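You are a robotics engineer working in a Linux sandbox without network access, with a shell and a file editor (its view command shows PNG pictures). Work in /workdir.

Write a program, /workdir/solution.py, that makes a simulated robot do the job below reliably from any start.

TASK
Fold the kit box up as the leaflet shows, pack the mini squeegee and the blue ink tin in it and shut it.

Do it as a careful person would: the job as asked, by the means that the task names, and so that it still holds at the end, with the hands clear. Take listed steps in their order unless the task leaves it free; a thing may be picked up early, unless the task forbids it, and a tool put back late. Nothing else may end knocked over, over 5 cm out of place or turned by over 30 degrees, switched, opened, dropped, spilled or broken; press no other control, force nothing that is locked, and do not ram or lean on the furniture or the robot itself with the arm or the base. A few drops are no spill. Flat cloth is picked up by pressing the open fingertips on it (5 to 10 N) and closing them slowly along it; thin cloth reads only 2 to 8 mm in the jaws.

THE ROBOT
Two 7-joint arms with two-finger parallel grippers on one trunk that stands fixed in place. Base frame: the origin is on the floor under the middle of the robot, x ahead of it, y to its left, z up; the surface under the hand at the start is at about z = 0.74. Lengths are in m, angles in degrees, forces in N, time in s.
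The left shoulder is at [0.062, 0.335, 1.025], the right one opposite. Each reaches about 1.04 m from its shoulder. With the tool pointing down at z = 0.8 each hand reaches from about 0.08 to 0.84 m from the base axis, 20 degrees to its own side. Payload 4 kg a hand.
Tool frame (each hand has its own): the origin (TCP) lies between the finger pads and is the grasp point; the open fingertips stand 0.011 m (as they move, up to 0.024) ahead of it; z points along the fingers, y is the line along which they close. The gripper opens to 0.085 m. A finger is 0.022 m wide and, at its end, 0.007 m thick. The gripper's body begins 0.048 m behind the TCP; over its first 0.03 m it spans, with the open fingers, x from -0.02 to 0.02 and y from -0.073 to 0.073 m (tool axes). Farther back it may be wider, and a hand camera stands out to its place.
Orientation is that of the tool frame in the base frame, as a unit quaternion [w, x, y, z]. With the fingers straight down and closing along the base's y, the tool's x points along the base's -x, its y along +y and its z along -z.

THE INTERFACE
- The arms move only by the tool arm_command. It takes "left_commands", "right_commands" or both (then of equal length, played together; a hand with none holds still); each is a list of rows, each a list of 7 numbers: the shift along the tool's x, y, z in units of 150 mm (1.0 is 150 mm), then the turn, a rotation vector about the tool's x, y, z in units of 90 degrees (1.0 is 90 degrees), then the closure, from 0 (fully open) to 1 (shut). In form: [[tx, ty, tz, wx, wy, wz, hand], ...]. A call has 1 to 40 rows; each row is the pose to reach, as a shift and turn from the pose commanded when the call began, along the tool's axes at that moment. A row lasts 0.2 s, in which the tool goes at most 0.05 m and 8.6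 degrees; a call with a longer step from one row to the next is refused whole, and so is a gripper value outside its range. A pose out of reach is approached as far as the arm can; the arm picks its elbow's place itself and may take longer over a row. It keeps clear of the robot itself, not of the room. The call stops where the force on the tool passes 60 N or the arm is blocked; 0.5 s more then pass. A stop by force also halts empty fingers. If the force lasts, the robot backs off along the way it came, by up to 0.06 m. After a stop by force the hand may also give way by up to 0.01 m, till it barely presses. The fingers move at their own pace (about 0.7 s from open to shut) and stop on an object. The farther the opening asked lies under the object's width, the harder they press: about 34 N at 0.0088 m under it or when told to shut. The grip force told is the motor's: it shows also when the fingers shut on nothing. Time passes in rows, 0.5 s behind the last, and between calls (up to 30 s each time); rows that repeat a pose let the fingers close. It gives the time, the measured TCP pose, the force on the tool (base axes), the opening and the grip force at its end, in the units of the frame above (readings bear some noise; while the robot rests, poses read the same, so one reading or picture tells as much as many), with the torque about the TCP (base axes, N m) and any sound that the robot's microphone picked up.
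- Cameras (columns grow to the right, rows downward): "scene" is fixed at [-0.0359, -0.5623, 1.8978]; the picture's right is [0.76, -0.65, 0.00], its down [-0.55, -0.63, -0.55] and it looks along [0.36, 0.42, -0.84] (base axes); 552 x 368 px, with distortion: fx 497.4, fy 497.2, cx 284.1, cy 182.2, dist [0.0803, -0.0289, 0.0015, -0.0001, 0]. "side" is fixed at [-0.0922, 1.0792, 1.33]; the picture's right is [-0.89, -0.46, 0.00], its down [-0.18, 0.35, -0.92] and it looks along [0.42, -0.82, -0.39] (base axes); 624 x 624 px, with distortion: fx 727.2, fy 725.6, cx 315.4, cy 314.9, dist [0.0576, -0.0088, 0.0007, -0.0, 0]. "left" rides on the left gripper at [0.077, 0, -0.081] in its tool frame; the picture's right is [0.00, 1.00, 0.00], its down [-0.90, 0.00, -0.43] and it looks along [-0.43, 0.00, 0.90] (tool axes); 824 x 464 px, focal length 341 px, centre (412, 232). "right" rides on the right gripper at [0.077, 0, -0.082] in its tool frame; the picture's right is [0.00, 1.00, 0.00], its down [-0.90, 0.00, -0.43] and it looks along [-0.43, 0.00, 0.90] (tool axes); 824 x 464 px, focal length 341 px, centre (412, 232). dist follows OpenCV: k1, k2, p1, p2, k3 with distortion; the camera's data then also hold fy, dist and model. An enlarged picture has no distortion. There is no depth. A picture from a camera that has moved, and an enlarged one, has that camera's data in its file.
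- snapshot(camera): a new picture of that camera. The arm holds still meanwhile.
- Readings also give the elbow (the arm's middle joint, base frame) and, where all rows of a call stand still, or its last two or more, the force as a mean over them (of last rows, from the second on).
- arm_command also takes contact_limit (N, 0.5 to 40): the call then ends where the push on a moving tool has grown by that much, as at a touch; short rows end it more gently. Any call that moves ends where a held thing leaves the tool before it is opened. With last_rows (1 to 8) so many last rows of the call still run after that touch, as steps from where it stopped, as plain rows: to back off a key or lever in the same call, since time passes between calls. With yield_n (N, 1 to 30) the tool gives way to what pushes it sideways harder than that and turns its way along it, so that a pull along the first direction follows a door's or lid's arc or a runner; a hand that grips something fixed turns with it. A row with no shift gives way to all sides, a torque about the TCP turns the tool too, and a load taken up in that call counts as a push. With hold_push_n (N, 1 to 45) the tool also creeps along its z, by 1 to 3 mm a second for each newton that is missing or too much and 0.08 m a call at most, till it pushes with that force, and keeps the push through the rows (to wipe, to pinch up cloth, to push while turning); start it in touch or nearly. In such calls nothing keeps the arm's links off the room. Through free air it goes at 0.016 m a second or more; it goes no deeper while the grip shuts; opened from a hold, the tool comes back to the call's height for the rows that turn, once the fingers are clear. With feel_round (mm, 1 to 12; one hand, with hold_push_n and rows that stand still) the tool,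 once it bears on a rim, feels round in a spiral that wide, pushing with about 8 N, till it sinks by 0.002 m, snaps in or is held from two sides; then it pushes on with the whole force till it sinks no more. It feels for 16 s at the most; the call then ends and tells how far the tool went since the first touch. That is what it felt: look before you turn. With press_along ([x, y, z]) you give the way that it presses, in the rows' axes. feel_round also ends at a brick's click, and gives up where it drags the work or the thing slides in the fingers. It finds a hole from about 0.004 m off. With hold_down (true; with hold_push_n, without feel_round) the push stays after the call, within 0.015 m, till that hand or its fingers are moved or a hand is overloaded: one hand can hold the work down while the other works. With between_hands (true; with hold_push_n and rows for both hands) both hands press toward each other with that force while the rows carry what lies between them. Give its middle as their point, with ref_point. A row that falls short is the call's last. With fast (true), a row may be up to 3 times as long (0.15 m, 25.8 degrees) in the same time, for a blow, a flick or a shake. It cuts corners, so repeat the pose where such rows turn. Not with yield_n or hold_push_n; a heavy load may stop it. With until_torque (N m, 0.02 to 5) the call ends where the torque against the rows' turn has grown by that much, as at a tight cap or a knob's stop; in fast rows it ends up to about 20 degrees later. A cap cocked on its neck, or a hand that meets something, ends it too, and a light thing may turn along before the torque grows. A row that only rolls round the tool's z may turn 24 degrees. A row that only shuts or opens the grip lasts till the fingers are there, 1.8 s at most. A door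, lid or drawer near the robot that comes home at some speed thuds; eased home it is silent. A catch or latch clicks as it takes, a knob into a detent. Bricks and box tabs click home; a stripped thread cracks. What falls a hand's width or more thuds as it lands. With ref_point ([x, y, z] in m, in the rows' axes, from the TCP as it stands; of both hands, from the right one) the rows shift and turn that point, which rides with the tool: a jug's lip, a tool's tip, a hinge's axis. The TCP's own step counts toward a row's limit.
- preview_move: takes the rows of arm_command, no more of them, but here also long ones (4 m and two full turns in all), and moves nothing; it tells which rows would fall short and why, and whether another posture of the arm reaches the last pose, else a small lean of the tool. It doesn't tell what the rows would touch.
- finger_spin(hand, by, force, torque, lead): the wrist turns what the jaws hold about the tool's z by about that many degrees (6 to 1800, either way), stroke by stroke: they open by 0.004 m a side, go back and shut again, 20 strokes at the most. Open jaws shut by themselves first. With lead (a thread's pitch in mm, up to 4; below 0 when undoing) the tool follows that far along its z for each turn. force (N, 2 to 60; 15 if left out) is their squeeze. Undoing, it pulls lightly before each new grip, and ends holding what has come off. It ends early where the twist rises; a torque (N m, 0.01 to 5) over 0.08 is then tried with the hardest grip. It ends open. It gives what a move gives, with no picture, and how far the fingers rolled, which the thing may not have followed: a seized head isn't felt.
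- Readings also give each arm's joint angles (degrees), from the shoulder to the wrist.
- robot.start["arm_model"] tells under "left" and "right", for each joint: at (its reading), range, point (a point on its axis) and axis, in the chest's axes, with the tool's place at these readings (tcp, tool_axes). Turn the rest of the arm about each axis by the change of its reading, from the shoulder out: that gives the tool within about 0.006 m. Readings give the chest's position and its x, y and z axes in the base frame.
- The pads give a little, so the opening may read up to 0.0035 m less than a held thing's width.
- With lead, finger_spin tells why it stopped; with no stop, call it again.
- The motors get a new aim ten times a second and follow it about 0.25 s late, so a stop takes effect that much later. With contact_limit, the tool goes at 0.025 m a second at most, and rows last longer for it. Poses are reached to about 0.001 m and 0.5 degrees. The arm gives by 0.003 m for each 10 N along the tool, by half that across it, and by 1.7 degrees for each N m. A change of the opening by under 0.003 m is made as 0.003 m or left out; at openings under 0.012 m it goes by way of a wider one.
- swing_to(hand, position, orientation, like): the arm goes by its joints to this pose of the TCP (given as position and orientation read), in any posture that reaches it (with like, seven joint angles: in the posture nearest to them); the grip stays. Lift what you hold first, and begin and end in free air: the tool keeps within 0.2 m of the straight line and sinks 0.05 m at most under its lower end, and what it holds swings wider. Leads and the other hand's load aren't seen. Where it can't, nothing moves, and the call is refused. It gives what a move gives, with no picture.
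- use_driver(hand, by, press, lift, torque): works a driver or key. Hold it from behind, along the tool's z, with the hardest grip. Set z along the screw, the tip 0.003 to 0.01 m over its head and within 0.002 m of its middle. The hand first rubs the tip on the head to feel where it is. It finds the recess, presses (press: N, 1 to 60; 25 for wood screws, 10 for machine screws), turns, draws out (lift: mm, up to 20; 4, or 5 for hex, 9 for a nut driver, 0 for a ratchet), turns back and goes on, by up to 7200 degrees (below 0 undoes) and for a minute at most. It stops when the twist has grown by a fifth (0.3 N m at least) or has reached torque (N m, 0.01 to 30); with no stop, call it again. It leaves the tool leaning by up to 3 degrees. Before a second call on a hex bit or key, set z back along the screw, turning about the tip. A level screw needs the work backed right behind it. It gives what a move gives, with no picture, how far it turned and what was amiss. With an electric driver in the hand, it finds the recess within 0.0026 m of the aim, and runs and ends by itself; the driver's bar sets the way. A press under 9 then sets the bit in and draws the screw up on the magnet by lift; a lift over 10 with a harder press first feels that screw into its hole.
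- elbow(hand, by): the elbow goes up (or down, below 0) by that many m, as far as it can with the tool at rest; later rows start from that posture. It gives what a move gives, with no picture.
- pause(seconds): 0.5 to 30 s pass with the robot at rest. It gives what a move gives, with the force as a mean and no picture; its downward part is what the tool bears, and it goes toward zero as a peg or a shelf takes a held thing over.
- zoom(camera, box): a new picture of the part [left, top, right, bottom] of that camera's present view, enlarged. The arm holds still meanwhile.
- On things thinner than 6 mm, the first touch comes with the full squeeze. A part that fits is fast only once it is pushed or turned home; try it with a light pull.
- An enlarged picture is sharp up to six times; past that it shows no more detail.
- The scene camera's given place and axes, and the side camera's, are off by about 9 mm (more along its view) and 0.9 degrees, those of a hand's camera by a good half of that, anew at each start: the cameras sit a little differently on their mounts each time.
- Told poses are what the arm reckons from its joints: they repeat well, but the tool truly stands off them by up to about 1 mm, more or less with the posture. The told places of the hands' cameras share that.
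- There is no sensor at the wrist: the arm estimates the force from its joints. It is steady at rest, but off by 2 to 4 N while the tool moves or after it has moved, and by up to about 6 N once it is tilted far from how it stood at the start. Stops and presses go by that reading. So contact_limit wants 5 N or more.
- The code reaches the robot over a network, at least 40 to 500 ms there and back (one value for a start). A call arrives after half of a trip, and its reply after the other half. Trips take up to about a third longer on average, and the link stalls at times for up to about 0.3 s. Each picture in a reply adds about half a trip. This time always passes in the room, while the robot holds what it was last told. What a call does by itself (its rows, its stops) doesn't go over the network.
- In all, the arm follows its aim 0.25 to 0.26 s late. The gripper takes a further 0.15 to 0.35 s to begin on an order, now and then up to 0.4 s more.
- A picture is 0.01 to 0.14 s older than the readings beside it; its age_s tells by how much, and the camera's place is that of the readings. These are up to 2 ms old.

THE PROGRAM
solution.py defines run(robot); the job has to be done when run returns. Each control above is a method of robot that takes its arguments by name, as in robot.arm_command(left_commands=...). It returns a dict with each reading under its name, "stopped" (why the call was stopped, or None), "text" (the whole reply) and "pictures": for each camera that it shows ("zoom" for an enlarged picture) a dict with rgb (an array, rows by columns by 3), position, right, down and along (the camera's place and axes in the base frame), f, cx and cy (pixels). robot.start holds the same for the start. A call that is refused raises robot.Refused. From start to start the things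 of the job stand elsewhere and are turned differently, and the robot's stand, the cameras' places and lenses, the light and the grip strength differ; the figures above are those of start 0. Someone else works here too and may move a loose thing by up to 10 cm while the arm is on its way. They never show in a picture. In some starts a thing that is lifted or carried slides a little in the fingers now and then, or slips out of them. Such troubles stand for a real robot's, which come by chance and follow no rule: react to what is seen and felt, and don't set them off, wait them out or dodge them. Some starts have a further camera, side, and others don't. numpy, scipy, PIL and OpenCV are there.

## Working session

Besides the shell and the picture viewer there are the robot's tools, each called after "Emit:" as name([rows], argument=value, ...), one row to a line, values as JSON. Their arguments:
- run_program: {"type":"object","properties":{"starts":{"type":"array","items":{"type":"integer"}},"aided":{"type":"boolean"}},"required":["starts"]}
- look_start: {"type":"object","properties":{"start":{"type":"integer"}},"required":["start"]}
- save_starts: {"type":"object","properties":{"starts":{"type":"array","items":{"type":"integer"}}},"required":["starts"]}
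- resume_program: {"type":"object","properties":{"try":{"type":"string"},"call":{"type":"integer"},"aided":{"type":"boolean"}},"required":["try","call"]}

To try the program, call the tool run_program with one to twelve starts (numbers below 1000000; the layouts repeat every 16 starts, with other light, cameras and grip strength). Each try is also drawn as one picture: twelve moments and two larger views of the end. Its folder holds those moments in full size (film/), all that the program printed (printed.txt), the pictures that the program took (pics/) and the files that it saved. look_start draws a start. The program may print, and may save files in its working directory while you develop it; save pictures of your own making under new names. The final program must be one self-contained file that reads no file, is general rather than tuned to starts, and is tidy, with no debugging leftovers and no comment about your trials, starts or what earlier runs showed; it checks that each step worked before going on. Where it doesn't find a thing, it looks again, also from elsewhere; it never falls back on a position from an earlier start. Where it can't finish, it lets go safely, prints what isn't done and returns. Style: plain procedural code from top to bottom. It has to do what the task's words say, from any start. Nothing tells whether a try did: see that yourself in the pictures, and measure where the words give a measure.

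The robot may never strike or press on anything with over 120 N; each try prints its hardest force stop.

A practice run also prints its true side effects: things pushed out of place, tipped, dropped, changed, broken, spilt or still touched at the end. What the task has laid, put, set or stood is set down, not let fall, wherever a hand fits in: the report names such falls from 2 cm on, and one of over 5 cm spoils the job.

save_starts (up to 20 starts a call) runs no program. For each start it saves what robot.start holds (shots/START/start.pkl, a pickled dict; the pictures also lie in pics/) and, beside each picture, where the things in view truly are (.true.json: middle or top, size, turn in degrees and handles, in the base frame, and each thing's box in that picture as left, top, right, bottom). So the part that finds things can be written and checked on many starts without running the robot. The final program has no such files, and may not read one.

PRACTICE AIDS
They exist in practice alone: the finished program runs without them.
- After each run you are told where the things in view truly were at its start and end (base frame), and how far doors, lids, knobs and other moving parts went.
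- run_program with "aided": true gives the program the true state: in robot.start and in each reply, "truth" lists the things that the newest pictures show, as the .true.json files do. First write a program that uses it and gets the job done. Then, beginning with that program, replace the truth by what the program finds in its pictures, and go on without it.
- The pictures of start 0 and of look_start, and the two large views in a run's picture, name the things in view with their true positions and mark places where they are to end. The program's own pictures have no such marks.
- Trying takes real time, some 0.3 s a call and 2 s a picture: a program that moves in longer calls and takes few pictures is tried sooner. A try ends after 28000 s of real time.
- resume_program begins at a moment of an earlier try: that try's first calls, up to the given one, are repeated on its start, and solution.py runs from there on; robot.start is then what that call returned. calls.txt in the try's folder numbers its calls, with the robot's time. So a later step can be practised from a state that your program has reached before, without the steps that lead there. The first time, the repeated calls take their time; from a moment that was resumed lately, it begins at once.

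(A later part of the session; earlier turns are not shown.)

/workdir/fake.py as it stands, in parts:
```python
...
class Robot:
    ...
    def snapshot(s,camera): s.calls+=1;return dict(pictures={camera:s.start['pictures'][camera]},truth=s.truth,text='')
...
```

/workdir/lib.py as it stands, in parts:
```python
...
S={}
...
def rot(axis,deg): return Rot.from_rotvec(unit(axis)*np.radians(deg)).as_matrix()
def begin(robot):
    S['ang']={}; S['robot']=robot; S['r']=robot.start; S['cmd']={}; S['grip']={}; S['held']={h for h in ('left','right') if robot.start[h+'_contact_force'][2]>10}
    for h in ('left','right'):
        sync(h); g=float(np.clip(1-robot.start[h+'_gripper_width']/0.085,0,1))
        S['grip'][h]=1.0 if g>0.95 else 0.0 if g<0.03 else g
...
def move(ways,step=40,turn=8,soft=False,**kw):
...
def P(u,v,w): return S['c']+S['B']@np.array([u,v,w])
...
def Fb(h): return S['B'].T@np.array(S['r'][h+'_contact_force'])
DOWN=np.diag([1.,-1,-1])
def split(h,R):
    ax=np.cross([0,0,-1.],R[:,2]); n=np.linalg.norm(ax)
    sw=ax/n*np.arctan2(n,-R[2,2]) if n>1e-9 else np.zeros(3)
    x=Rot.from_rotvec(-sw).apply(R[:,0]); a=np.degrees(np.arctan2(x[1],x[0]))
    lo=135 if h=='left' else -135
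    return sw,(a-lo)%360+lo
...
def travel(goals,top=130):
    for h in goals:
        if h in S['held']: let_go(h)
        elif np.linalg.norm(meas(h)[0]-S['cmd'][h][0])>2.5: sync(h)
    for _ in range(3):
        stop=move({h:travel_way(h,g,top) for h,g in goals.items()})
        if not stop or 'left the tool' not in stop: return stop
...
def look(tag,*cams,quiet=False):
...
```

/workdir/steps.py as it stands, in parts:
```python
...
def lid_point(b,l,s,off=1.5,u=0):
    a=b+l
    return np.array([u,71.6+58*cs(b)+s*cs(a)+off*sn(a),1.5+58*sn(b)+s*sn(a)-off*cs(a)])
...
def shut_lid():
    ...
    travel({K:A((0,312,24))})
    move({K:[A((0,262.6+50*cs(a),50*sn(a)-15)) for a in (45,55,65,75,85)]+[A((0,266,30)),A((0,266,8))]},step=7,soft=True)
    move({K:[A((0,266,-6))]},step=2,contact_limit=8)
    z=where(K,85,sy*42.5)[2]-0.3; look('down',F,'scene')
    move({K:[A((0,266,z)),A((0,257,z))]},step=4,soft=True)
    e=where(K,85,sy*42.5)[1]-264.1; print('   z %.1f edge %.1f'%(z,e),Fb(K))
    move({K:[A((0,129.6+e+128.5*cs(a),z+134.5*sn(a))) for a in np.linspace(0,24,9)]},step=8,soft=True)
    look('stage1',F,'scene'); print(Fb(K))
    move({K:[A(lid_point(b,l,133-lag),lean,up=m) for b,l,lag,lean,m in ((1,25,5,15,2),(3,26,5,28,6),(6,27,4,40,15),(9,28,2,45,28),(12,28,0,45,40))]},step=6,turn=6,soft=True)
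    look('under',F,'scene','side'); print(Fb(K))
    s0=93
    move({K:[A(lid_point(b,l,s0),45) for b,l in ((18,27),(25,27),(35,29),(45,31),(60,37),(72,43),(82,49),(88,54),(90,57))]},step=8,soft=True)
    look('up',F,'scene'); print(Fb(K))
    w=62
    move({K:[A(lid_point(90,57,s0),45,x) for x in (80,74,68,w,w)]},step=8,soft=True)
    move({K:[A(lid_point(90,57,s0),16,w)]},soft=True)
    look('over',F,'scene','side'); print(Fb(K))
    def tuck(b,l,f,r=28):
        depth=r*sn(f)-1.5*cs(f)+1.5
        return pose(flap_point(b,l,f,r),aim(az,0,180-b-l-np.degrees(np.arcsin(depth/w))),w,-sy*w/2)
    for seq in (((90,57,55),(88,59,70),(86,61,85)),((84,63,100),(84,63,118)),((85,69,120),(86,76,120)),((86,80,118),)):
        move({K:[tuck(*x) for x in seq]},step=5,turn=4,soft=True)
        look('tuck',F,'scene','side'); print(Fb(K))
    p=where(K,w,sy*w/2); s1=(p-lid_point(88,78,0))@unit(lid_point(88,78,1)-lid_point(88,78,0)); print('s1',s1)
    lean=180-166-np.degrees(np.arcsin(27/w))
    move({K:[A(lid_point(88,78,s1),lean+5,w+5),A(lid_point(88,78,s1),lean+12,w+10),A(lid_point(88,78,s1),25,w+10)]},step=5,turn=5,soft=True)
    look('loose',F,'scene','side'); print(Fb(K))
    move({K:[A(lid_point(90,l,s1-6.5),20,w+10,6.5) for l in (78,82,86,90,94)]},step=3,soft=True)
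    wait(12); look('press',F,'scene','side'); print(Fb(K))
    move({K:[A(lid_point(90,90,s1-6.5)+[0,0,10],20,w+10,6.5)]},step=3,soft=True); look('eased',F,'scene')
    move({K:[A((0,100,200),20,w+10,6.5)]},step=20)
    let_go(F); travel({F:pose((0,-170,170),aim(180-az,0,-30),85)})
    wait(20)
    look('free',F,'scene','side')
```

Emit:
resume_program(try="023_start12", call=200, aided=true)

```text
start 12: the program ran to its end; ended at 586 s after 87 calls; force stops 0; side effects: kit flap is still touched; picture: runs/026_start12/film.png
truly, at the start (base frame, m): kit box middle [0.476, 0.139, 0.741], turned -8.0 degrees; mini squeegee middle [0.454, -0.241, 0.748], turned -89.0 degrees; kit box inside top [0.477, 0.141, 0.743], turned -8.0 degrees; blue ink tin middle [0.452, -0.135, 0.748], turned -110.0 degrees; kit box back wall middle [0.49, 0.239, 0.741], turned to -0.0 degrees (shut 90.0, open 0.0); kit box lid middle [0.503, 0.334, 0.741], turned to 0.0 degrees (shut 90.0, open 0.0); kit box left back ear middle [0.375, 0.251, 0.741], turned to 0.0 degrees (shut 90.0, open 0.0); kit box right back ear middle [0.604, 0.221, 0.741], turned to 0.0 degrees (shut 90.0, open 0.0); kit box left lid wing middle [0.4, 0.351, 0.741], turned to 0.0 degrees (shut 90.0, open 0.0); kit box right lid wing middle [0.606, 0.323, 0.741], turned to 0.0 degrees (shut 90.0, open 0.0); kit box left side middle [0.362, 0.155, 0.741], turned to -0.0 degrees (shut 90.0, open 0.0); kit box right side middle [0.591, 0.124, 0.741], turned to -0.0 degrees (shut 90.0, open 0.0); kit box lid flap middle [0.515, 0.424, 0.741], turned to -0.0 degrees (shut 90.0, open 0.0); kit box front wall middle [0.463, 0.039, 0.741], turned to -0.0 degrees (shut 90.0, open 0.0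); kit box inner wall middle [0.454, -0.024, 0.741], turned to -0.0 degrees (shut 90.0, open 0.0); kit box left front ear middle [0.349, 0.058, 0.741], turned to -0.0 degrees (shut 90.0, open 0.0)
truly, at the end (base frame, m): kit box middle [0.487, 0.146, 0.741], turned -9.0 degrees; mini squeegee middle [0.454, -0.241, 0.748], turned -89.0 degrees; kit box inside top [0.487, 0.148, 0.743], turned -9.0 degrees; blue ink tin middle [0.452, -0.135, 0.748], turned -110.0 degrees; kit box lid flap middle [0.502, 0.247, 0.916], turned to 7.6 degrees (shut 90.0, open 0.0); kit box lid middle [0.505, 0.262, 0.826], turned to 78.8 degrees (shut 90.0, open 0.0); kit box wall top middle [0.477, 0.078, 0.8], turned to 90.0 degrees (shut 90.0, open 0.0); kit box left lid wing middle [0.424, 0.252, 0.827], turned to 98.7 degrees (shut 90.0, open 0.0); kit box right lid wing middle [0.579, 0.229, 0.827], turned to 99.7 degrees (shut 90.0, open 0.0); kit box front wall middle [0.476, 0.075, 0.771], turned to 89.5 degrees (shut 90.0, open 0.0); kit box inner wall middle [0.477, 0.082, 0.771], turned to 89.3 degrees (shut 90.0, open 0.0); kit box left back ear middle [0.439, 0.215, 0.771], turned to 103.5 degrees (shut 90.0, open 0.0); kit box right back ear middle [0.554, 0.198, 0.771], turned to 103.5 degrees (shut 90.0, open 0.0); kit box back wall middle [0.502, 0.244, 0.751], turned to 18.9 degrees (shut 90.0, open 0.0); kit box left side middle [0.401, 0.159, 0.771], turned to 89.3 degrees (shut 90.0, open 0.0); kit box right side middle [0.573, 0.133, 0.771], turned to 89.2 degrees (shut 90.0, open 0.0)
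truly, parts that move: kit box back wall turns from 90 (shut) to 0 (open) degrees: -0 at the start, -0.2 to 40.4 on the way, 18.9 at the end; kit box lid turns from 90 (shut) to 0 (open) degrees: 0 at the start, -0.1 to 125.5 on the way, 78.8 at the end; kit box left back ear turns from 90 (shut) to 0 (open) degrees: 0 at the start, 0 to 172 on the way, 103.5 at the end; kit box right back ear turns from 90 (shut) to 0 (open) degrees: 0 at the start, 0 to 172 on the way, 103.5 at the end; kit box left lid wing turns from 90 (shut) to 0 (open) degrees: 0 at the start, 0 to 164.9 on the way, 98.7 at the end; kit box right lid wing turns from 90 (shut) to 0 (open) degrees: 0 at the start, 0 to 166.9 on the way, 99.7 at the end; kit box left side turns from 90 (shut) to 0 (open) degrees: -0 at the start, -0 to 89.5 on the way, 89.3 at the end; kit box right side turns from 90 (shut) to 0 (open) degrees: -0 at the start, -0 to 89.5 on the way, 89.2 at the end
   start t=432 fw=90 iw=88 lbe=87 llw=99 ls=89 rbe=85 rlw=100 rs=89 wt=91 [486.3 146.5] -7.9 tilt 0
   !! off 439.0 right 6.6 [1.6 0.1 0.8]
hold right [ 1.5 29.7  4.7] [ -5.1 -13.5  38.6]
    t=443  [486.4 146. ] -7.8 tilt 0
   touch z 0.1 edge 0.3 lag 7.6 [2.4 8.1 1.4]
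   stage1 edge 2.8 [ 0.7 11.   0.3]
   up [  0.2 284.1  43.9] [-0.3  4.6  6.8]
   held t=466 lf=104 [487.2 147.2] -7.9 tilt 0
   flap t=469 lf=58 [487.2 147.5] -7.8 tilt 0
hold right [-54.2 -68.8  56.8] [-0.2 -9.8 33.3]
    t=488  [486.2 147. ] -8.0 tilt 0
   down t=499 lf=89 [486.3 147.1] -8.1 tilt 0
   z 0.1 edge -0.7 [ 3.2 11.1  1. ]
   stage1 t=504 lid=24 lf=69 [486.2 146.9] -8.0 tilt 0
[3.2 9.4 3.5]
   under t=508 lid=42 lf=32 [486.4 146.5] -8.3 tilt 0
[-3.1 18.1 16.2]
   up t=517 bw=40 lbe=158 lfe=90 llw=117 lid=110 lf=1 rbe=156 rlw=119 [486.6 146.4] -8.4 tilt 0
[0.8 1.4 2.7]
   over t=522 bw=31 llw=114 lid=116 lf=8 rlw=117 [486.6 146.4] -8.4 tilt 0
[1.1 0.7 0.2]
   tuck t=525 bw=22 lbe=160 lid=122 lf=11 rbe=159 [486.8 146.6] -8.5 tilt 0
[ 0.1 -0.4  2.9]
   tuck t=528 bw=20 lbe=162 llw=111 lid=124 lf=8 rbe=161 rlw=113 [486.8 146.8] -8.7 tilt 0
[ 1.  -0.5 -0.6]
   tuck t=531 bw=29 lbe=169 rbe=168 rlw=112 [486.8 146.8] -8.7 tilt 0
[ 0.4 -0.9  3.8]
   tuck t=533 bw=31 [487. 147.] -8.7 tilt 0
[ 0.3 -1.1  2.2]
s1 65.08484495629278
   loose t=537 bw=34 lbe=172 rbe=172 [487.2 147. ] -8.7 tilt 0
[ 0.4 -1.8  1.9]
   press t=554 bw=40 llw=116 rlw=116 [487.2 146.4] -8.9 tilt 0
[3.1 2.  5.3]
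   eased t=557 bw=36 llw=112 rlw=112 [487.2 146.4] -8.9 tilt 0
   free t=585 bw=19 lbe=104 llw=99 lid=79 rbe=104 rlw=100 [486.8 146. ] -8.7 tilt 0
```

```bash
cd /workdir && ls runs/026_start12/pics | grep "side.png\|right.png" | tr '\n' ' '; python3 - <<'E'
import cv2,glob,numpy as np
fs=sorted(glob.glob('/workdir/runs/026_start12/pics/*_side.png'))
ims=[cv2.resize(cv2.imread(f)[150:450,200:500],None,fx=2.4,fy=2.4,interpolation=cv2.INTER_CUBIC) for f in fs[:2]]
cv2.imwrite('/workdir/tmp/a.png',np.hstack(ims))
E
```

```text
242_right.png 248_right.png 258_right.png 261_right.png 270_right.png 276_right.png 280_right.png 283_right.png 285_side.png 287_right.png 291_right.png 293_side.png 295_right.png 297_side.png 299_right.png 301_side.png 303_right.png 305_side.png 307_right.png 309_side.png 311_right.png 313_side.png 316_right.png 318_side.png 320_right.png 326_right.png 328_side.png 
```

View /workdir/tmp/a.png

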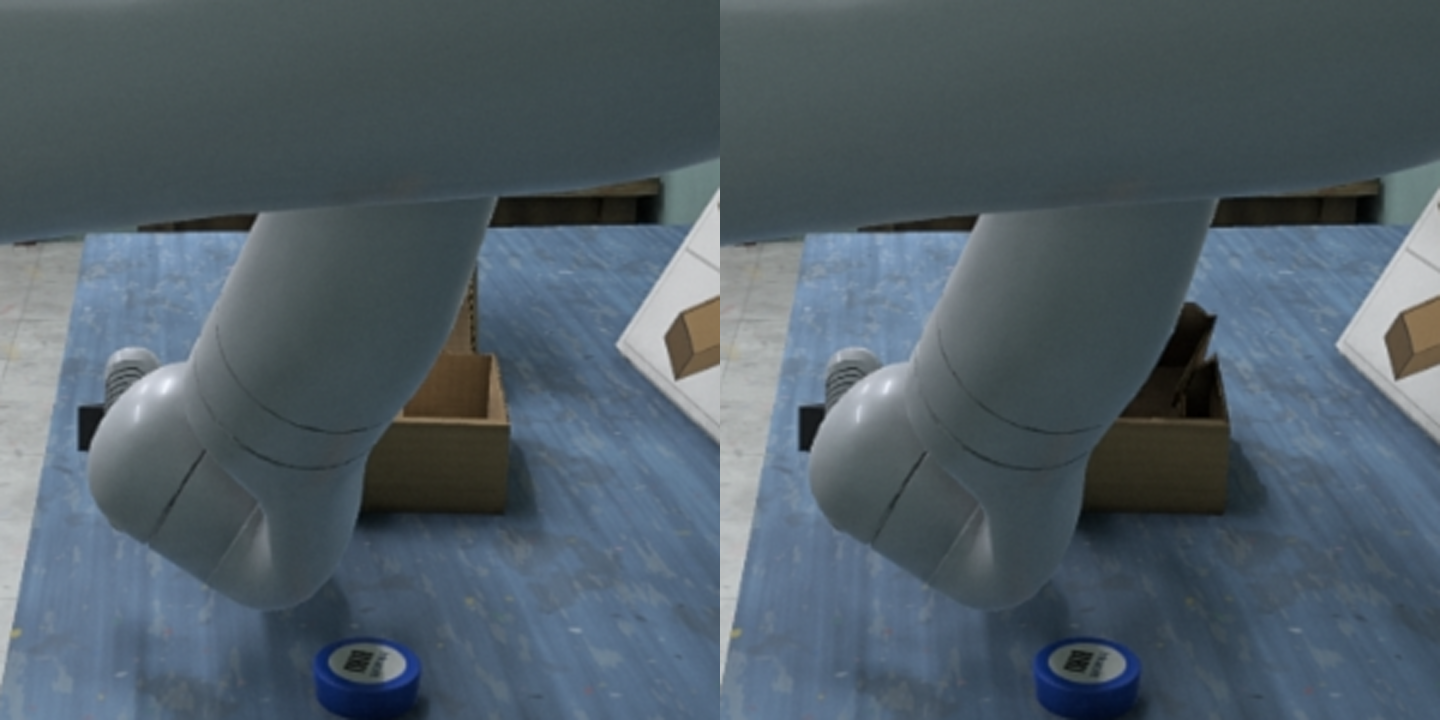

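```bash
cd /workdir && python3 - <<'E'
s=open('steps.py').read()
a=s.index("    move({K:[A(lid_point(b,l,133-lag)"); b=s.index("    look('up',F,'scene'); print(Fb(K))\n    w=62")
s=s[:a]+'''    move({K:[A(lid_point(b,l,133-lag),lean,up=m) for b,l,lag,lean,m in ((1,25,5,18,2),(2,26,5,32,3),(4,27,5,46,6),(5,27,4,58,10))]},step=6,turn=6,soft=True)
    look('lean',F,'scene'); print(Fb(K))
    s0=93
    move({K:[A(lid_point(b,l,s),60) for b,l,s in ((7,27,118),(12,27,105),(18,27,s0))]},step=6,turn=6,soft=True)
    look('under',F,'scene'); print(Fb(K))
    move({K:[A(lid_point(b,l,s0),lean) for b,l,lean in ((25,27,60),(35,29,58),(45,31,54),(60,37,50),(72,43,47),(82,49,45),(88,54,45),(90,57,45))]},step=8,soft=True)
'''+s[b:]
s=s.replace("look('tuck',F,'scene','side')","look('tuck',F,'scene')").replace("look('loose',F,'scene','side')","look('loose',F,'scene')").replace("look('over',F,'scene','side')","look('over',F,'scene')").replace("look('press',F,'scene','side')","look('press',F,'scene')")
open('steps.py','w').write(s)
E
cat > e1.py <<'E'
def run(robot):
    begin(robot)
    look('start','left','right','scene')
    shut_lid()
E
cat lib.py steps.py e1.py > solution.py; python3 fake.py 12 2>&1 | grep "FAKE\|rror\|line"; awk '$2>478 && $2<496' runs/026_start12/calls.txt | tr '\n' ';'
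```

```text
FAKE done 54 78
225 481.3 s arm_command;226 483.3 s arm_command;227 486.2 s arm_command;228 488.0 s arm_command;229 488.3 s snapshot;230 488.7 s snapshot;231 489.1 s snapshot;232 492.4 s arm_command;
```

Emit:
resume_program(try="026_start12", call=228, aided=true)

```text
start 12: the program ran to its end; ended at 586 s after 54 calls; force stops 0; side effects: none; picture: runs/027_start12/film.png
truly, at the start (base frame, m): kit box middle [0.476, 0.139, 0.741], turned -8.0 degrees; mini squeegee middle [0.454, -0.241, 0.748], turned -89.0 degrees; kit box inside top [0.477, 0.141, 0.743], turned -8.0 degrees; blue ink tin middle [0.452, -0.135, 0.748], turned -110.0 degrees; kit box back wall middle [0.49, 0.239, 0.741], turned to -0.0 degrees (shut 90.0, open 0.0); kit box lid middle [0.503, 0.334, 0.741], turned to 0.0 degrees (shut 90.0, open 0.0); kit box left back ear middle [0.375, 0.251, 0.741], turned to 0.0 degrees (shut 90.0, open 0.0); kit box right back ear middle [0.604, 0.221, 0.741], turned to 0.0 degrees (shut 90.0, open 0.0); kit box left lid wing middle [0.4, 0.351, 0.741], turned to 0.0 degrees (shut 90.0, open 0.0); kit box right lid wing middle [0.606, 0.323, 0.741], turned to 0.0 degrees (shut 90.0, open 0.0); kit box left side middle [0.362, 0.155, 0.741], turned to -0.0 degrees (shut 90.0, open 0.0); kit box right side middle [0.591, 0.124, 0.741], turned to -0.0 degrees (shut 90.0, open 0.0); kit box lid flap middle [0.515, 0.424, 0.741], turned to -0.0 degrees (shut 90.0, open 0.0); kit box front wall middle [0.463, 0.039, 0.741], turned to -0.0 degrees (shut 90.0, open 0.0); kit box inner wall middle [0.454, -0.024, 0.741], turned to -0.0 degrees (shut 90.0, open 0.0); kit box left front ear middle [0.349, 0.058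, 0.741], turned to -0.0 degrees (shut 90.0, open 0.0)
truly, at the end (base frame, m): kit box middle [0.486, 0.147, 0.741], turned -8.0 degrees; mini squeegee middle [0.454, -0.241, 0.748], turned -89.0 degrees; blue ink tin middle [0.452, -0.135, 0.748], turned -110.0 degrees; kit box wall top middle [0.477, 0.079, 0.799], turned to 90.8 degrees (shut 90.0, open 0.0); kit box front wall middle [0.476, 0.076, 0.771], turned to 89.5 degrees (shut 90.0, open 0.0); kit box lid middle [0.487, 0.154, 0.796], turned to 94.6 degrees (shut 90.0, open 0.0); kit box inner wall middle [0.477, 0.083, 0.771], turned to 88.5 degrees (shut 90.0, open 0.0); kit box lid flap middle [0.478, 0.088, 0.769], turned to 85.2 degrees (shut 90.0, open 0.0); kit box back wall middle [0.497, 0.219, 0.771], turned to 88.0 degrees (shut 90.0, open 0.0); kit box right back ear middle [0.553, 0.207, 0.771], turned to 89.5 degrees (shut 90.0, open 0.0); kit box left back ear middle [0.439, 0.223, 0.771], turned to 89.5 degrees (shut 90.0, open 0.0); kit box right lid wing middle [0.565, 0.141, 0.775], turned to 98.5 degrees (shut 90.0, open 0.0); kit box left lid wing middle [0.409, 0.163, 0.775], turned to 97.2 degrees (shut 90.0, open 0.0); kit box right side middle [0.572, 0.135, 0.771], turned to 89.7 degrees (shut 90.0, open 0.0); kit box left side middle [0.401, 0.159, 0.771], turned to 89.7 degrees (shut 90.0, open 0.0); box leaflet middle [0.828, 0.168, 0.873], turned -87.0 degrees
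truly, parts that move: kit box back wall turns from 90 (shut) to 0 (open) degrees: -0 at the start, -0.2 to 90.4 on the way, 88 at the end; kit box lid turns from 90 (shut) to 0 (open) degrees: 0 at the start, -0.1 to 94.7 on the way, 94.6 at the end; kit box left back ear turns from 90 (shut) to 0 (open) degrees: 0 at the start, 0 to 90 on the way, 89.5 at the end; kit box right back ear turns from 90 (shut) to 0 (open) degrees: 0 at the start, 0 to 90 on the way, 89.5 at the end; kit box left lid wing turns from 90 (shut) to 0 (open) degrees: 0 at the start, 0 to 98.7 on the way, 97.2 at the end; kit box right lid wing turns from 90 (shut) to 0 (open) degrees: 0 at the start, 0 to 99.9 on the way, 98.5 at the end; kit box left side turns from 90 (shut) to 0 (open) degrees: -0 at the start, -0 to 89.7 on the way, 89.7 at the end; kit box right side turns from 90 (shut) to 0 (open) degrees: -0 at the start, -0 to 89.7 on the way, 89.7 at the end
   start t=488 fw=90 iw=89 lbe=87 llw=99 ls=89 lf=58 rbe=85 rlw=100 rs=89 wt=91 [486.2 147. ] -8.0 tilt 0
   down t=498 lf=85 [486.3 147.1] -8.1 tilt 0
   z 4.4 edge -0.5 [ 1.7 10.3 -0.1]
   stage1 t=503 bw=5 lfe=90 lid=18 [486.1 147. ] -8.0 tilt 0
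[ 2.  10.2  2. ]
   lean t=507 bw=-0 lid=37 lf=70 [486.3 147. ] -8.1 tilt 0
[3.6 9.5 7.5]
   under t=510 bw=10 lid=39 lf=58 [486.2 147. ] -8.0 tilt 0
[ 1.3 -0.2  0.2]
   up t=519 bw=90 lbe=90 lid=58 rbe=90 [486.6 147.2] -8.4 tilt 0
[1.  0.5 1.6]
   over t=523 lid=56 [486.6 147.2] -8.4 tilt 0
[-0.5  0.7  0. ]
   tuck t=526 bw=84 lid=63 lf=76 [486.6 147.2] -8.4 tilt 0
[ 2.  -2.3  1.4]
   tuck t=529 lf=113 [486.6 147.4] -8.4 tilt 0
[-0.3 -3.6  3.3]
   tuck t=532 bw=86 lid=74 lf=115 [486.6 147.4] -8.4 tilt 0
[ 1.9 -3.5  2.5]
   tuck t=534 lid=78 [486.6 147.6] -8.4 tilt 0
[ 0.9 -3.6  2. ]
s1 65.82203710968119
   loose t=537 lf=96 [486.6 147.6] -8.4 tilt 0
[ 0.3 -0.9  2.1]
   press t=554 bw=88 lid=95 lf=85 [486.6 147.8] -8.4 tilt 0
[ 1.  -1.8  3. ]
   eased t=556  [486.6 147.8] -8.4 tilt 0
   free t=585  [486.2 147. ] -8.0 tilt 0
```

View /workdir/runs/027_start12/film.png

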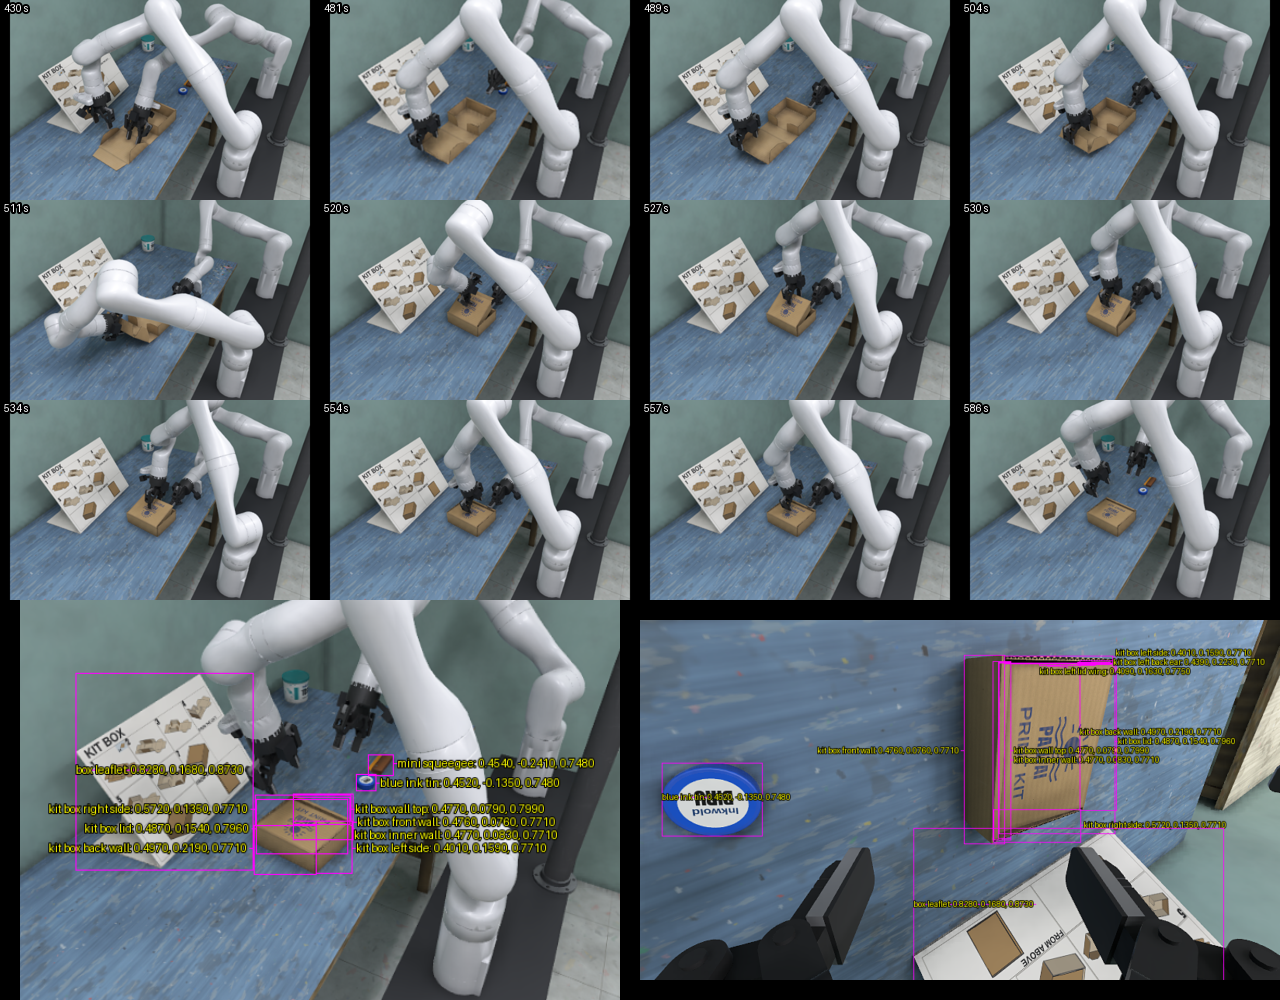

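```bash
cd /workdir && cp steps.py steps_v1.py && cp lib.py lib_v1.py && python3 - <<'E'
import json,pickle,numpy as np,cv2
T={}
for n in range(16):
    t={}
    for c in ('scene','left','right','side'):
        try:
            for x in json.load(open(f'shots/{n}/pics/000_{c}.true.json'))['things']: t[x['name']]=x
        except FileNotFoundError: pass
    T[n]=t
    st=pickle.load(open(f'shots/{n}/start.pkl','rb'))
    f=lambda k:(np.round(np.array(t[k]['centre'][:2])*1000).astype(int).tolist(),t[k].get('turn',t[k].get('yaw'))) if k in t else None
    print(n,list(st['pictures']),f('kit box'),f('mini squeegee'),f('blue ink tin'),f('box leaflet'),[k for k in t if not k.startswith('kit box') and k not in('mini squeegee','blue ink tin','box leaflet')],t['kit box']['size'],np.round(st['chest position'],3), np.round(st['left_position'],2),np.round(st['right_position'],2))
print(T[0]['box leaflet'],T[0]['mini squeegee'],T[0]['blue ink tin'])
print(st['arm_model']['left']['range'],st['arm_model']['right']['range'])
E
```

```text
0 ['scene', 'right', 'left', 'side'] ([533, 29], 16.0) ([346, -211], 32.0) ([478, -256], 96.0) None [] [0.173, 0.143, 0.003] [ 0.    -0.     1.025] [0.45 0.09 1.07] [ 0.46 -0.28  1.03]
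1 ['scene', 'right', 'left', 'side'] ([473, 141], -177.0) ([422, -268], -22.0) ([354, -185], 89.0) ([727, 74], -89.0) [] [0.173, 0.143, 0.003] [0.    0.    1.025] [0.5  0.22 1.04] [ 0.42 -0.19  1.07]
2 ['scene', 'right', 'left', 'side'] ([395, 100], 6.0) ([452, -260], 22.0) ([511, -167], -175.0) None [] [0.173, 0.143, 0.003] [ 0.    -0.     1.025] [0.45 0.09 1.04] [ 0.53 -0.33  0.99]
3 ['scene', 'right', 'left', 'side'] ([439, 116], -24.0) ([322, -205], 167.0) ([471, -190], 46.0) ([745, 218], -99.0) [] [0.173, 0.143, 0.003] [0.    0.    1.025] [0.51 0.19 1.01] [ 0.47 -0.28  1.06]
4 ['scene', 'right', 'left', 'side'] ([390, 287], 28.0) ([497, 11], 145.0) ([280, -41], 1.0) ([786, 313], -84.0) ['lid'] [0.173, 0.143, 0.003] [ 0.    -0.     1.025] [0.47 0.49 1.02] [ 0.5  -0.34  1.02]
5 ['scene', 'right', 'left', 'side'] ([383, 127], 16.0) ([338, -191], 66.0) ([565, -206], 10.0) ([768, 110], -86.0) [] [0.173, 0.143, 0.003] [0.    0.    1.025] [0.48 0.25 0.99] [ 0.48 -0.25  1.03]
6 ['scene', 'right', 'left', 'side'] ([435, 260], 140.0) ([245, -172], -110.0) ([381, -71], 98.0) ([744, 209], -90.0) [] [0.173, 0.143, 0.003] [ 0.    -0.     1.025] [0.48 0.45 1.04] [ 0.53 -0.12  1.03]
7 ['scene', 'right', 'left', 'side'] ([442, 199], -20.0) ([554, -23], 13.0) ([343, -42], -138.0) None [] [0.173, 0.143, 0.003] [-0.    -0.     1.025] [0.48 0.4  1.07] [ 0.45 -0.08  1.03]
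8 ['scene', 'right', 'left', 'side'] ([424, 262], -15.0) ([305, -1], -24.0) ([470, -33], 74.0) None [] [0.173, 0.143, 0.003] [-0.    -0.     1.025] [0.49 0.5  1.05] [ 0.38 -0.03  1.03]
9 ['scene', 'right', 'left', 'side'] ([406, 149], -2.0) ([358, -235], -66.0) ([601, -171], -118.0) ([751, 99], -85.0) [] [0.173, 0.143, 0.003] [ 0.    -0.     1.025] [0.52 0.3  0.98] [ 0.43 -0.16  1.07]
10 ['scene', 'right', 'left', 'side'] ([485, 151], 5.0) ([617, -245], 107.0) ([493, -103], -163.0) None [] [0.173, 0.143, 0.003] [-0.     0.     1.025] [0.51 0.2  1.03] [ 0.52 -0.17  1.03]
11 ['scene', 'right', 'left', 'side'] ([436, 177], -21.0) ([441, -220], 0.0) ([613, -20], -80.0) ([834, 316], -86.0) [] [0.173, 0.143, 0.003] [ 0.    -0.     1.025] [0.56 0.28 0.98] [ 0.44 -0.12  1.06]
12 ['scene', 'right', 'left', 'side'] ([476, 139], -8.0) ([454, -241], -89.0) ([452, -135], -110.0) None [] [0.173, 0.143, 0.003] [-0.     0.     1.025] [0.49 0.24 1.04] [ 0.5  -0.22  1.05]
13 ['scene', 'right', 'left', 'side'] ([462, 41], -11.0) ([402, -348], -143.0) ([470, -236], 98.0) None ['lid', 'empty teal ink tub'] [0.173, 0.143, 0.003] [-0.    -0.     1.025] [0.46 0.06 1.02] [ 0.58 -0.44  0.97]
14 ['scene', 'right', 'left', 'side'] ([389, 216], 8.0) ([394, -76], -23.0) ([508, -169], -140.0) ([730, 311], -87.0) [] [0.173, 0.143, 0.003] [ 0.    -0.     1.025] [0.49 0.23 1.  ] [ 0.52 -0.17  1.02]
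15 ['scene', 'right', 'left', 'side'] ([607, 122], 20.0) ([403, -41], 41.0) ([539, -190], -159.0) None [] [0.173, 0.143, 0.003] [-0.     0.     1.025] [0.43 0.16 1.07] [ 0.44 -0.14  1.05]Traceback (most recent call last):
  File "<stdin>", line 13, in <module>
KeyError: 'box leaflet'
```

```bash
cd /workdir && cat > ortho.py <<'E'
import json,pickle,numpy as np,cv2,sys
def proj(c,P):
    d=P-np.array(c['position']); z=d@np.array(c['along']); x=d@np.array(c['right'])/z; y=d@np.array(c['down'])/z
    k=c.get('dist',[0]*5); r=x*x+y*y; g=1+k[0]*r+k[1]*r*r
    return c['cx']+c['f']*(x*g+2*k[2]*x*y+k[3]*(r+2*x*x)), c['cy']+c.get('fy',c['f'])*(y*g+k[2]*(r+2*y*y)+2*k[3]*x*y), z
ims=[]
for n in range(16):
    st=pickle.load(open(f'shots/{n}/start.pkl','rb')); c=st['pictures']['scene']
    X,Y=np.meshgrid(np.arange(0.95,0.15,-0.003),np.arange(0.72,-0.46,-0.003),indexing='ij')
    x,y,z=proj(c,np.stack([X,Y,0*X+0.74],-1))
    im=cv2.remap(c['rgb'][...,::-1].copy(),x.astype('f4'),y.astype('f4'),cv2.INTER_LINEAR)
    for xx in (0.3,0.5,0.7): cv2.line(im,(0,int((0.95-xx)/0.003)),(12,int((0.95-xx)/0.003)),(0,255,255),1); cv2.line(im,(380,int((0.95-xx)/0.003)),(394,int((0.95-xx)/0.003)),(0,255,255),1)
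    cv2.putText(im,str(n),(3,14),0,0.5,(0,255,255),1); ims.append(im)
cv2.imwrite('tmp/a.png',np.vstack([np.hstack(ims[i:i+4]) for i in range(0,16,4)]))
print(st['arm_model']['left']['range'],st['arm_model']['right']['range'],c.keys())
E
python3 ortho.py; python3 - <<'E'
import json
for x in json.load(open('/workdir/shots/1/pics/000_scene.true.json'))['things']:
    if not x['name'].startswith('kit box '): print(x)
E
```

```text
[[-175.0, 175.0], [-126.0, 126.0], [-175.0, 175.0], [2.0, 145.0], [-175.0, 175.0], [-117.0, 117.0], [-175.0, 175.0]] [[-175.0, 175.0], [-126.0, 126.0], [-175.0, 175.0], [2.0, 145.0], [-175.0, 175.0], [-117.0, 117.0], [-175.0, 175.0]] dict_keys(['position', 'right', 'down', 'along', 'f', 'cx', 'cy', 'fy', 'dist', 'model', 'age_s', 'rgb'])
{'name': 'kit box', 'centre': [0.473, 0.141, 0.741], 'size': [0.173, 0.143, 0.003], 'yaw': -177.0, 'tilt': 0, 'foot_top_z': [0.74, 0.743], 'box': [311, 166, 407, 232]}
{'name': 'mini squeegee', 'centre': [0.422, -0.268, 0.748], 'size': [0.09, 0.042, 0.016], 'yaw': -22.0, 'tilt': 0, 'foot_top_z': [0.74, 0.756], 'box': [199, 286, 241, 339]}
{'name': 'blue ink tin', 'centre': [0.354, -0.185, 0.748], 'size': [0.052, 0.052, 0.017], 'yaw': 89.0, 'tilt': 0, 'foot_top_z': [0.74, 0.757], 'box': [210, 247, 237, 273]}
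{'name': 'box leaflet', 'centre': [0.727, 0.074, 0.873], 'size': [0.42, 0.193, 0.265], 'yaw': -89.0, 'tilt': 0, 'foot_top_z': [0.74, 1.005], 'box': [360, 124, 572, 377]}
```

View /workdir/tmp/a.png

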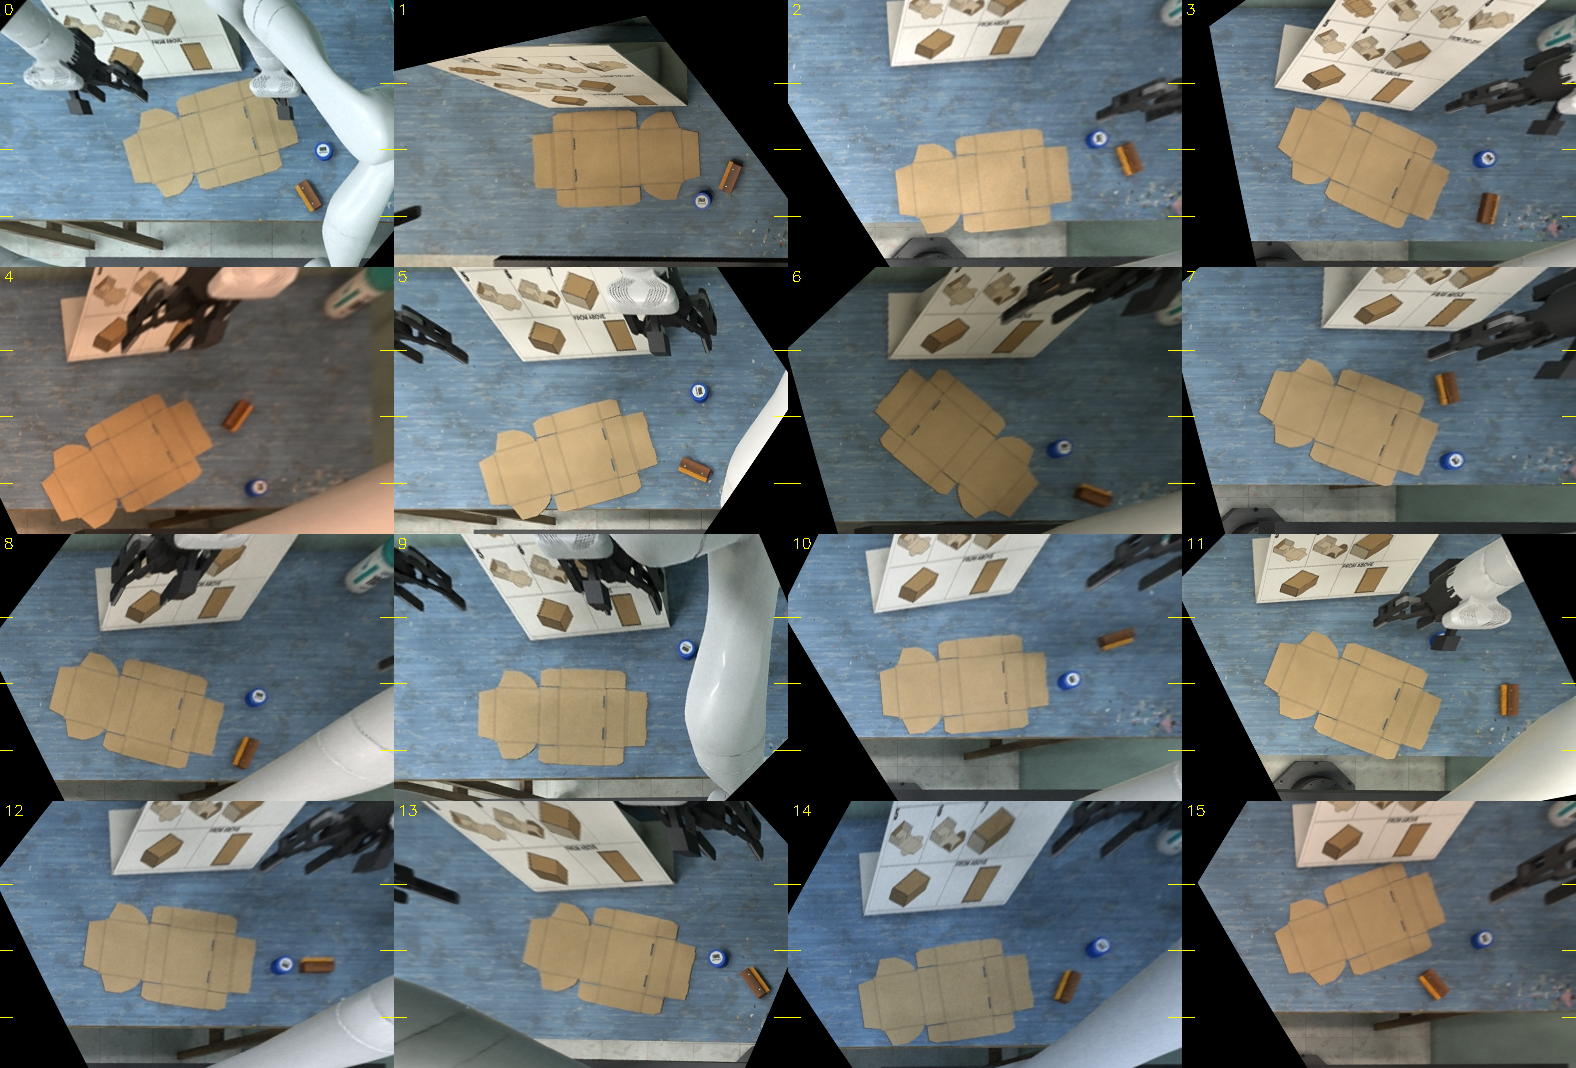

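```bash
cd /workdir && for r in 019 022 023 026 027; do python3 - $r <<'E'
import sys,re,numpy as np
for h in ('left','right'):
    last=None
    for l in open(f'runs/{sys.argv[1]}_start12/log.txt'):
        if f' {h} ' not in l[:14]: continue
        m=re.findall(r'\[([^\]]*)\]',l); q=np.array(m[-1].split(),float)
        if last is None or np.abs(q-last).max()>45: print(sys.argv[1],l.split()[0],h,m[0],np.round(q).astype(int)); last=q
E
done
```

```text
019 8.6 left  -0.  169.4 214.8 [ 26  24  32  96 -14  63 -71]
019 22.5 left -115.6   28.9   31.1 [ 37  33  14 131 -26  15 -82]
019 70.5 left 115.8  30.3  32.4 [ 30  55  24  75 -23  59 -84]
019 133.0 left -141.4   93.6   40.  [-24  36 -37 144 -58 -12 -28]
019 140.8 left -45.5  38.9  32.4 [ 28  44  24 104 -34  51 -66]
019 173.0 left -1.8 48.8 40.3 [-12  48 -10 106 -42  44  47]
019 13.9 right  22.1 -62.   37.6 [  1  59 -41 104  -8   4  71]
019 167.7 right    0.7 -173.9  152.8 [  51   32   28   98  -30   51 -107]
019 180.6 right 141.2 -93.2  40.5 [  34   66   22   48  -36   76 -111]
019 207.2 right -140.1  -93.6   40.1 [  79   40   26  114  -32   17 -127]
019 235.4 right    0.4 -163.1   31.5 [ 38  44   2  97  -8  36 -38]
022 308.9 left -3.1 50.4 37.2 [-11  48  -9 106 -42  44  48]
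022 315.3 left -42.9 -52.5  98.6 [-30  49 -57 122  24  14 152]
022 303.4 right   0.5 -67.9  53.4 [ 52  51  15  76 -15  54 -42]
023 340.0 left  -0.5 300.2 145.3 [  1  33  22  95 -14  55 -56]
023 446.8 left  -1.1 283.1  32.  [-16  44  -2  98  -4  40  24]
023 344.7 right  22.5 147.8  39.6 [  54   64   19   58  -49   45 -115]
026 448.8 left   0.3 283.2  31.8 [-16  44  -2  98  -4  39  25]
026 530.9 left  -1.2 -19.7  95.8 [ 33  37   4  97   6  49 -24]
026 435.3 right -20.1 150.   26.6 [  57   63   16   63  -48   38 -116]
026 481.3 right -49.3 -80.2 154.6 [-18  65 -58 123  44 -19  95]
026 564.3 right    0.6 -175.3  179.4 [-23  51 -77 107  48  40 102]
027 492.3 left  -0.  269.9  37.9 [-15  43  -3  99  -3  39  23]
027 531.7 left  -0.2 -20.1  96.1 [ 33  37   5  96   5  49 -25]
027 561.1 right -52.9 -90.5  79.7 [-14  74 -43 123  59 -37 120]
027 563.9 right    0.  -175.6  178.1 [-23  52 -77 107  49  40 102]
```

```bash
cd /workdir && cat > e2.py <<'E'
def run(robot):
    begin(robot)
    look('start','scene')
    mid=P(0,58,0); out=[]
    def at(x,y,h,az): return (np.array([x,y,740.+h+10]),rot([0,0,1],az)@DOWN,0.0)
    for L,R in ((at(280,300,320,180),at(280,-150,320,180)),(at(mid[0],mid[1]+150,200,0),at(mid[0],mid[1]-150,200,0)),(at(mid[0],mid[1]+170,130,90),at(mid[0],mid[1]-170,130,-90))):
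        travel({'left':L,'right':R})
        for h in ('left','right'):
            r=robot.snapshot(camera=h); out.append((h,r['pictures'][h],r['truth']))
    pickle.dump((out,S['c'],S['B'],S['truth']),open('views.pkl','wb'))
E
cat lib.py e2.py > solution.py; python3 fake.py 4 2>&1 | grep "FAKE\|rror\|line"
```

```text
   FAKE call 2 t=2 {'left': (40, [10, -9, 8, 111, 1, 77, -175])} gap 9000
   FAKE call 5 t=8 {'left': (562, [-175, -86, -37, 72, -62, 117, -175])} gap 9000
   FAKE call 8 t=11 {'left': (795, [-105, -116, -89, 77, -105, 52, -105])} gap 9000
FAKE done 10 11
```

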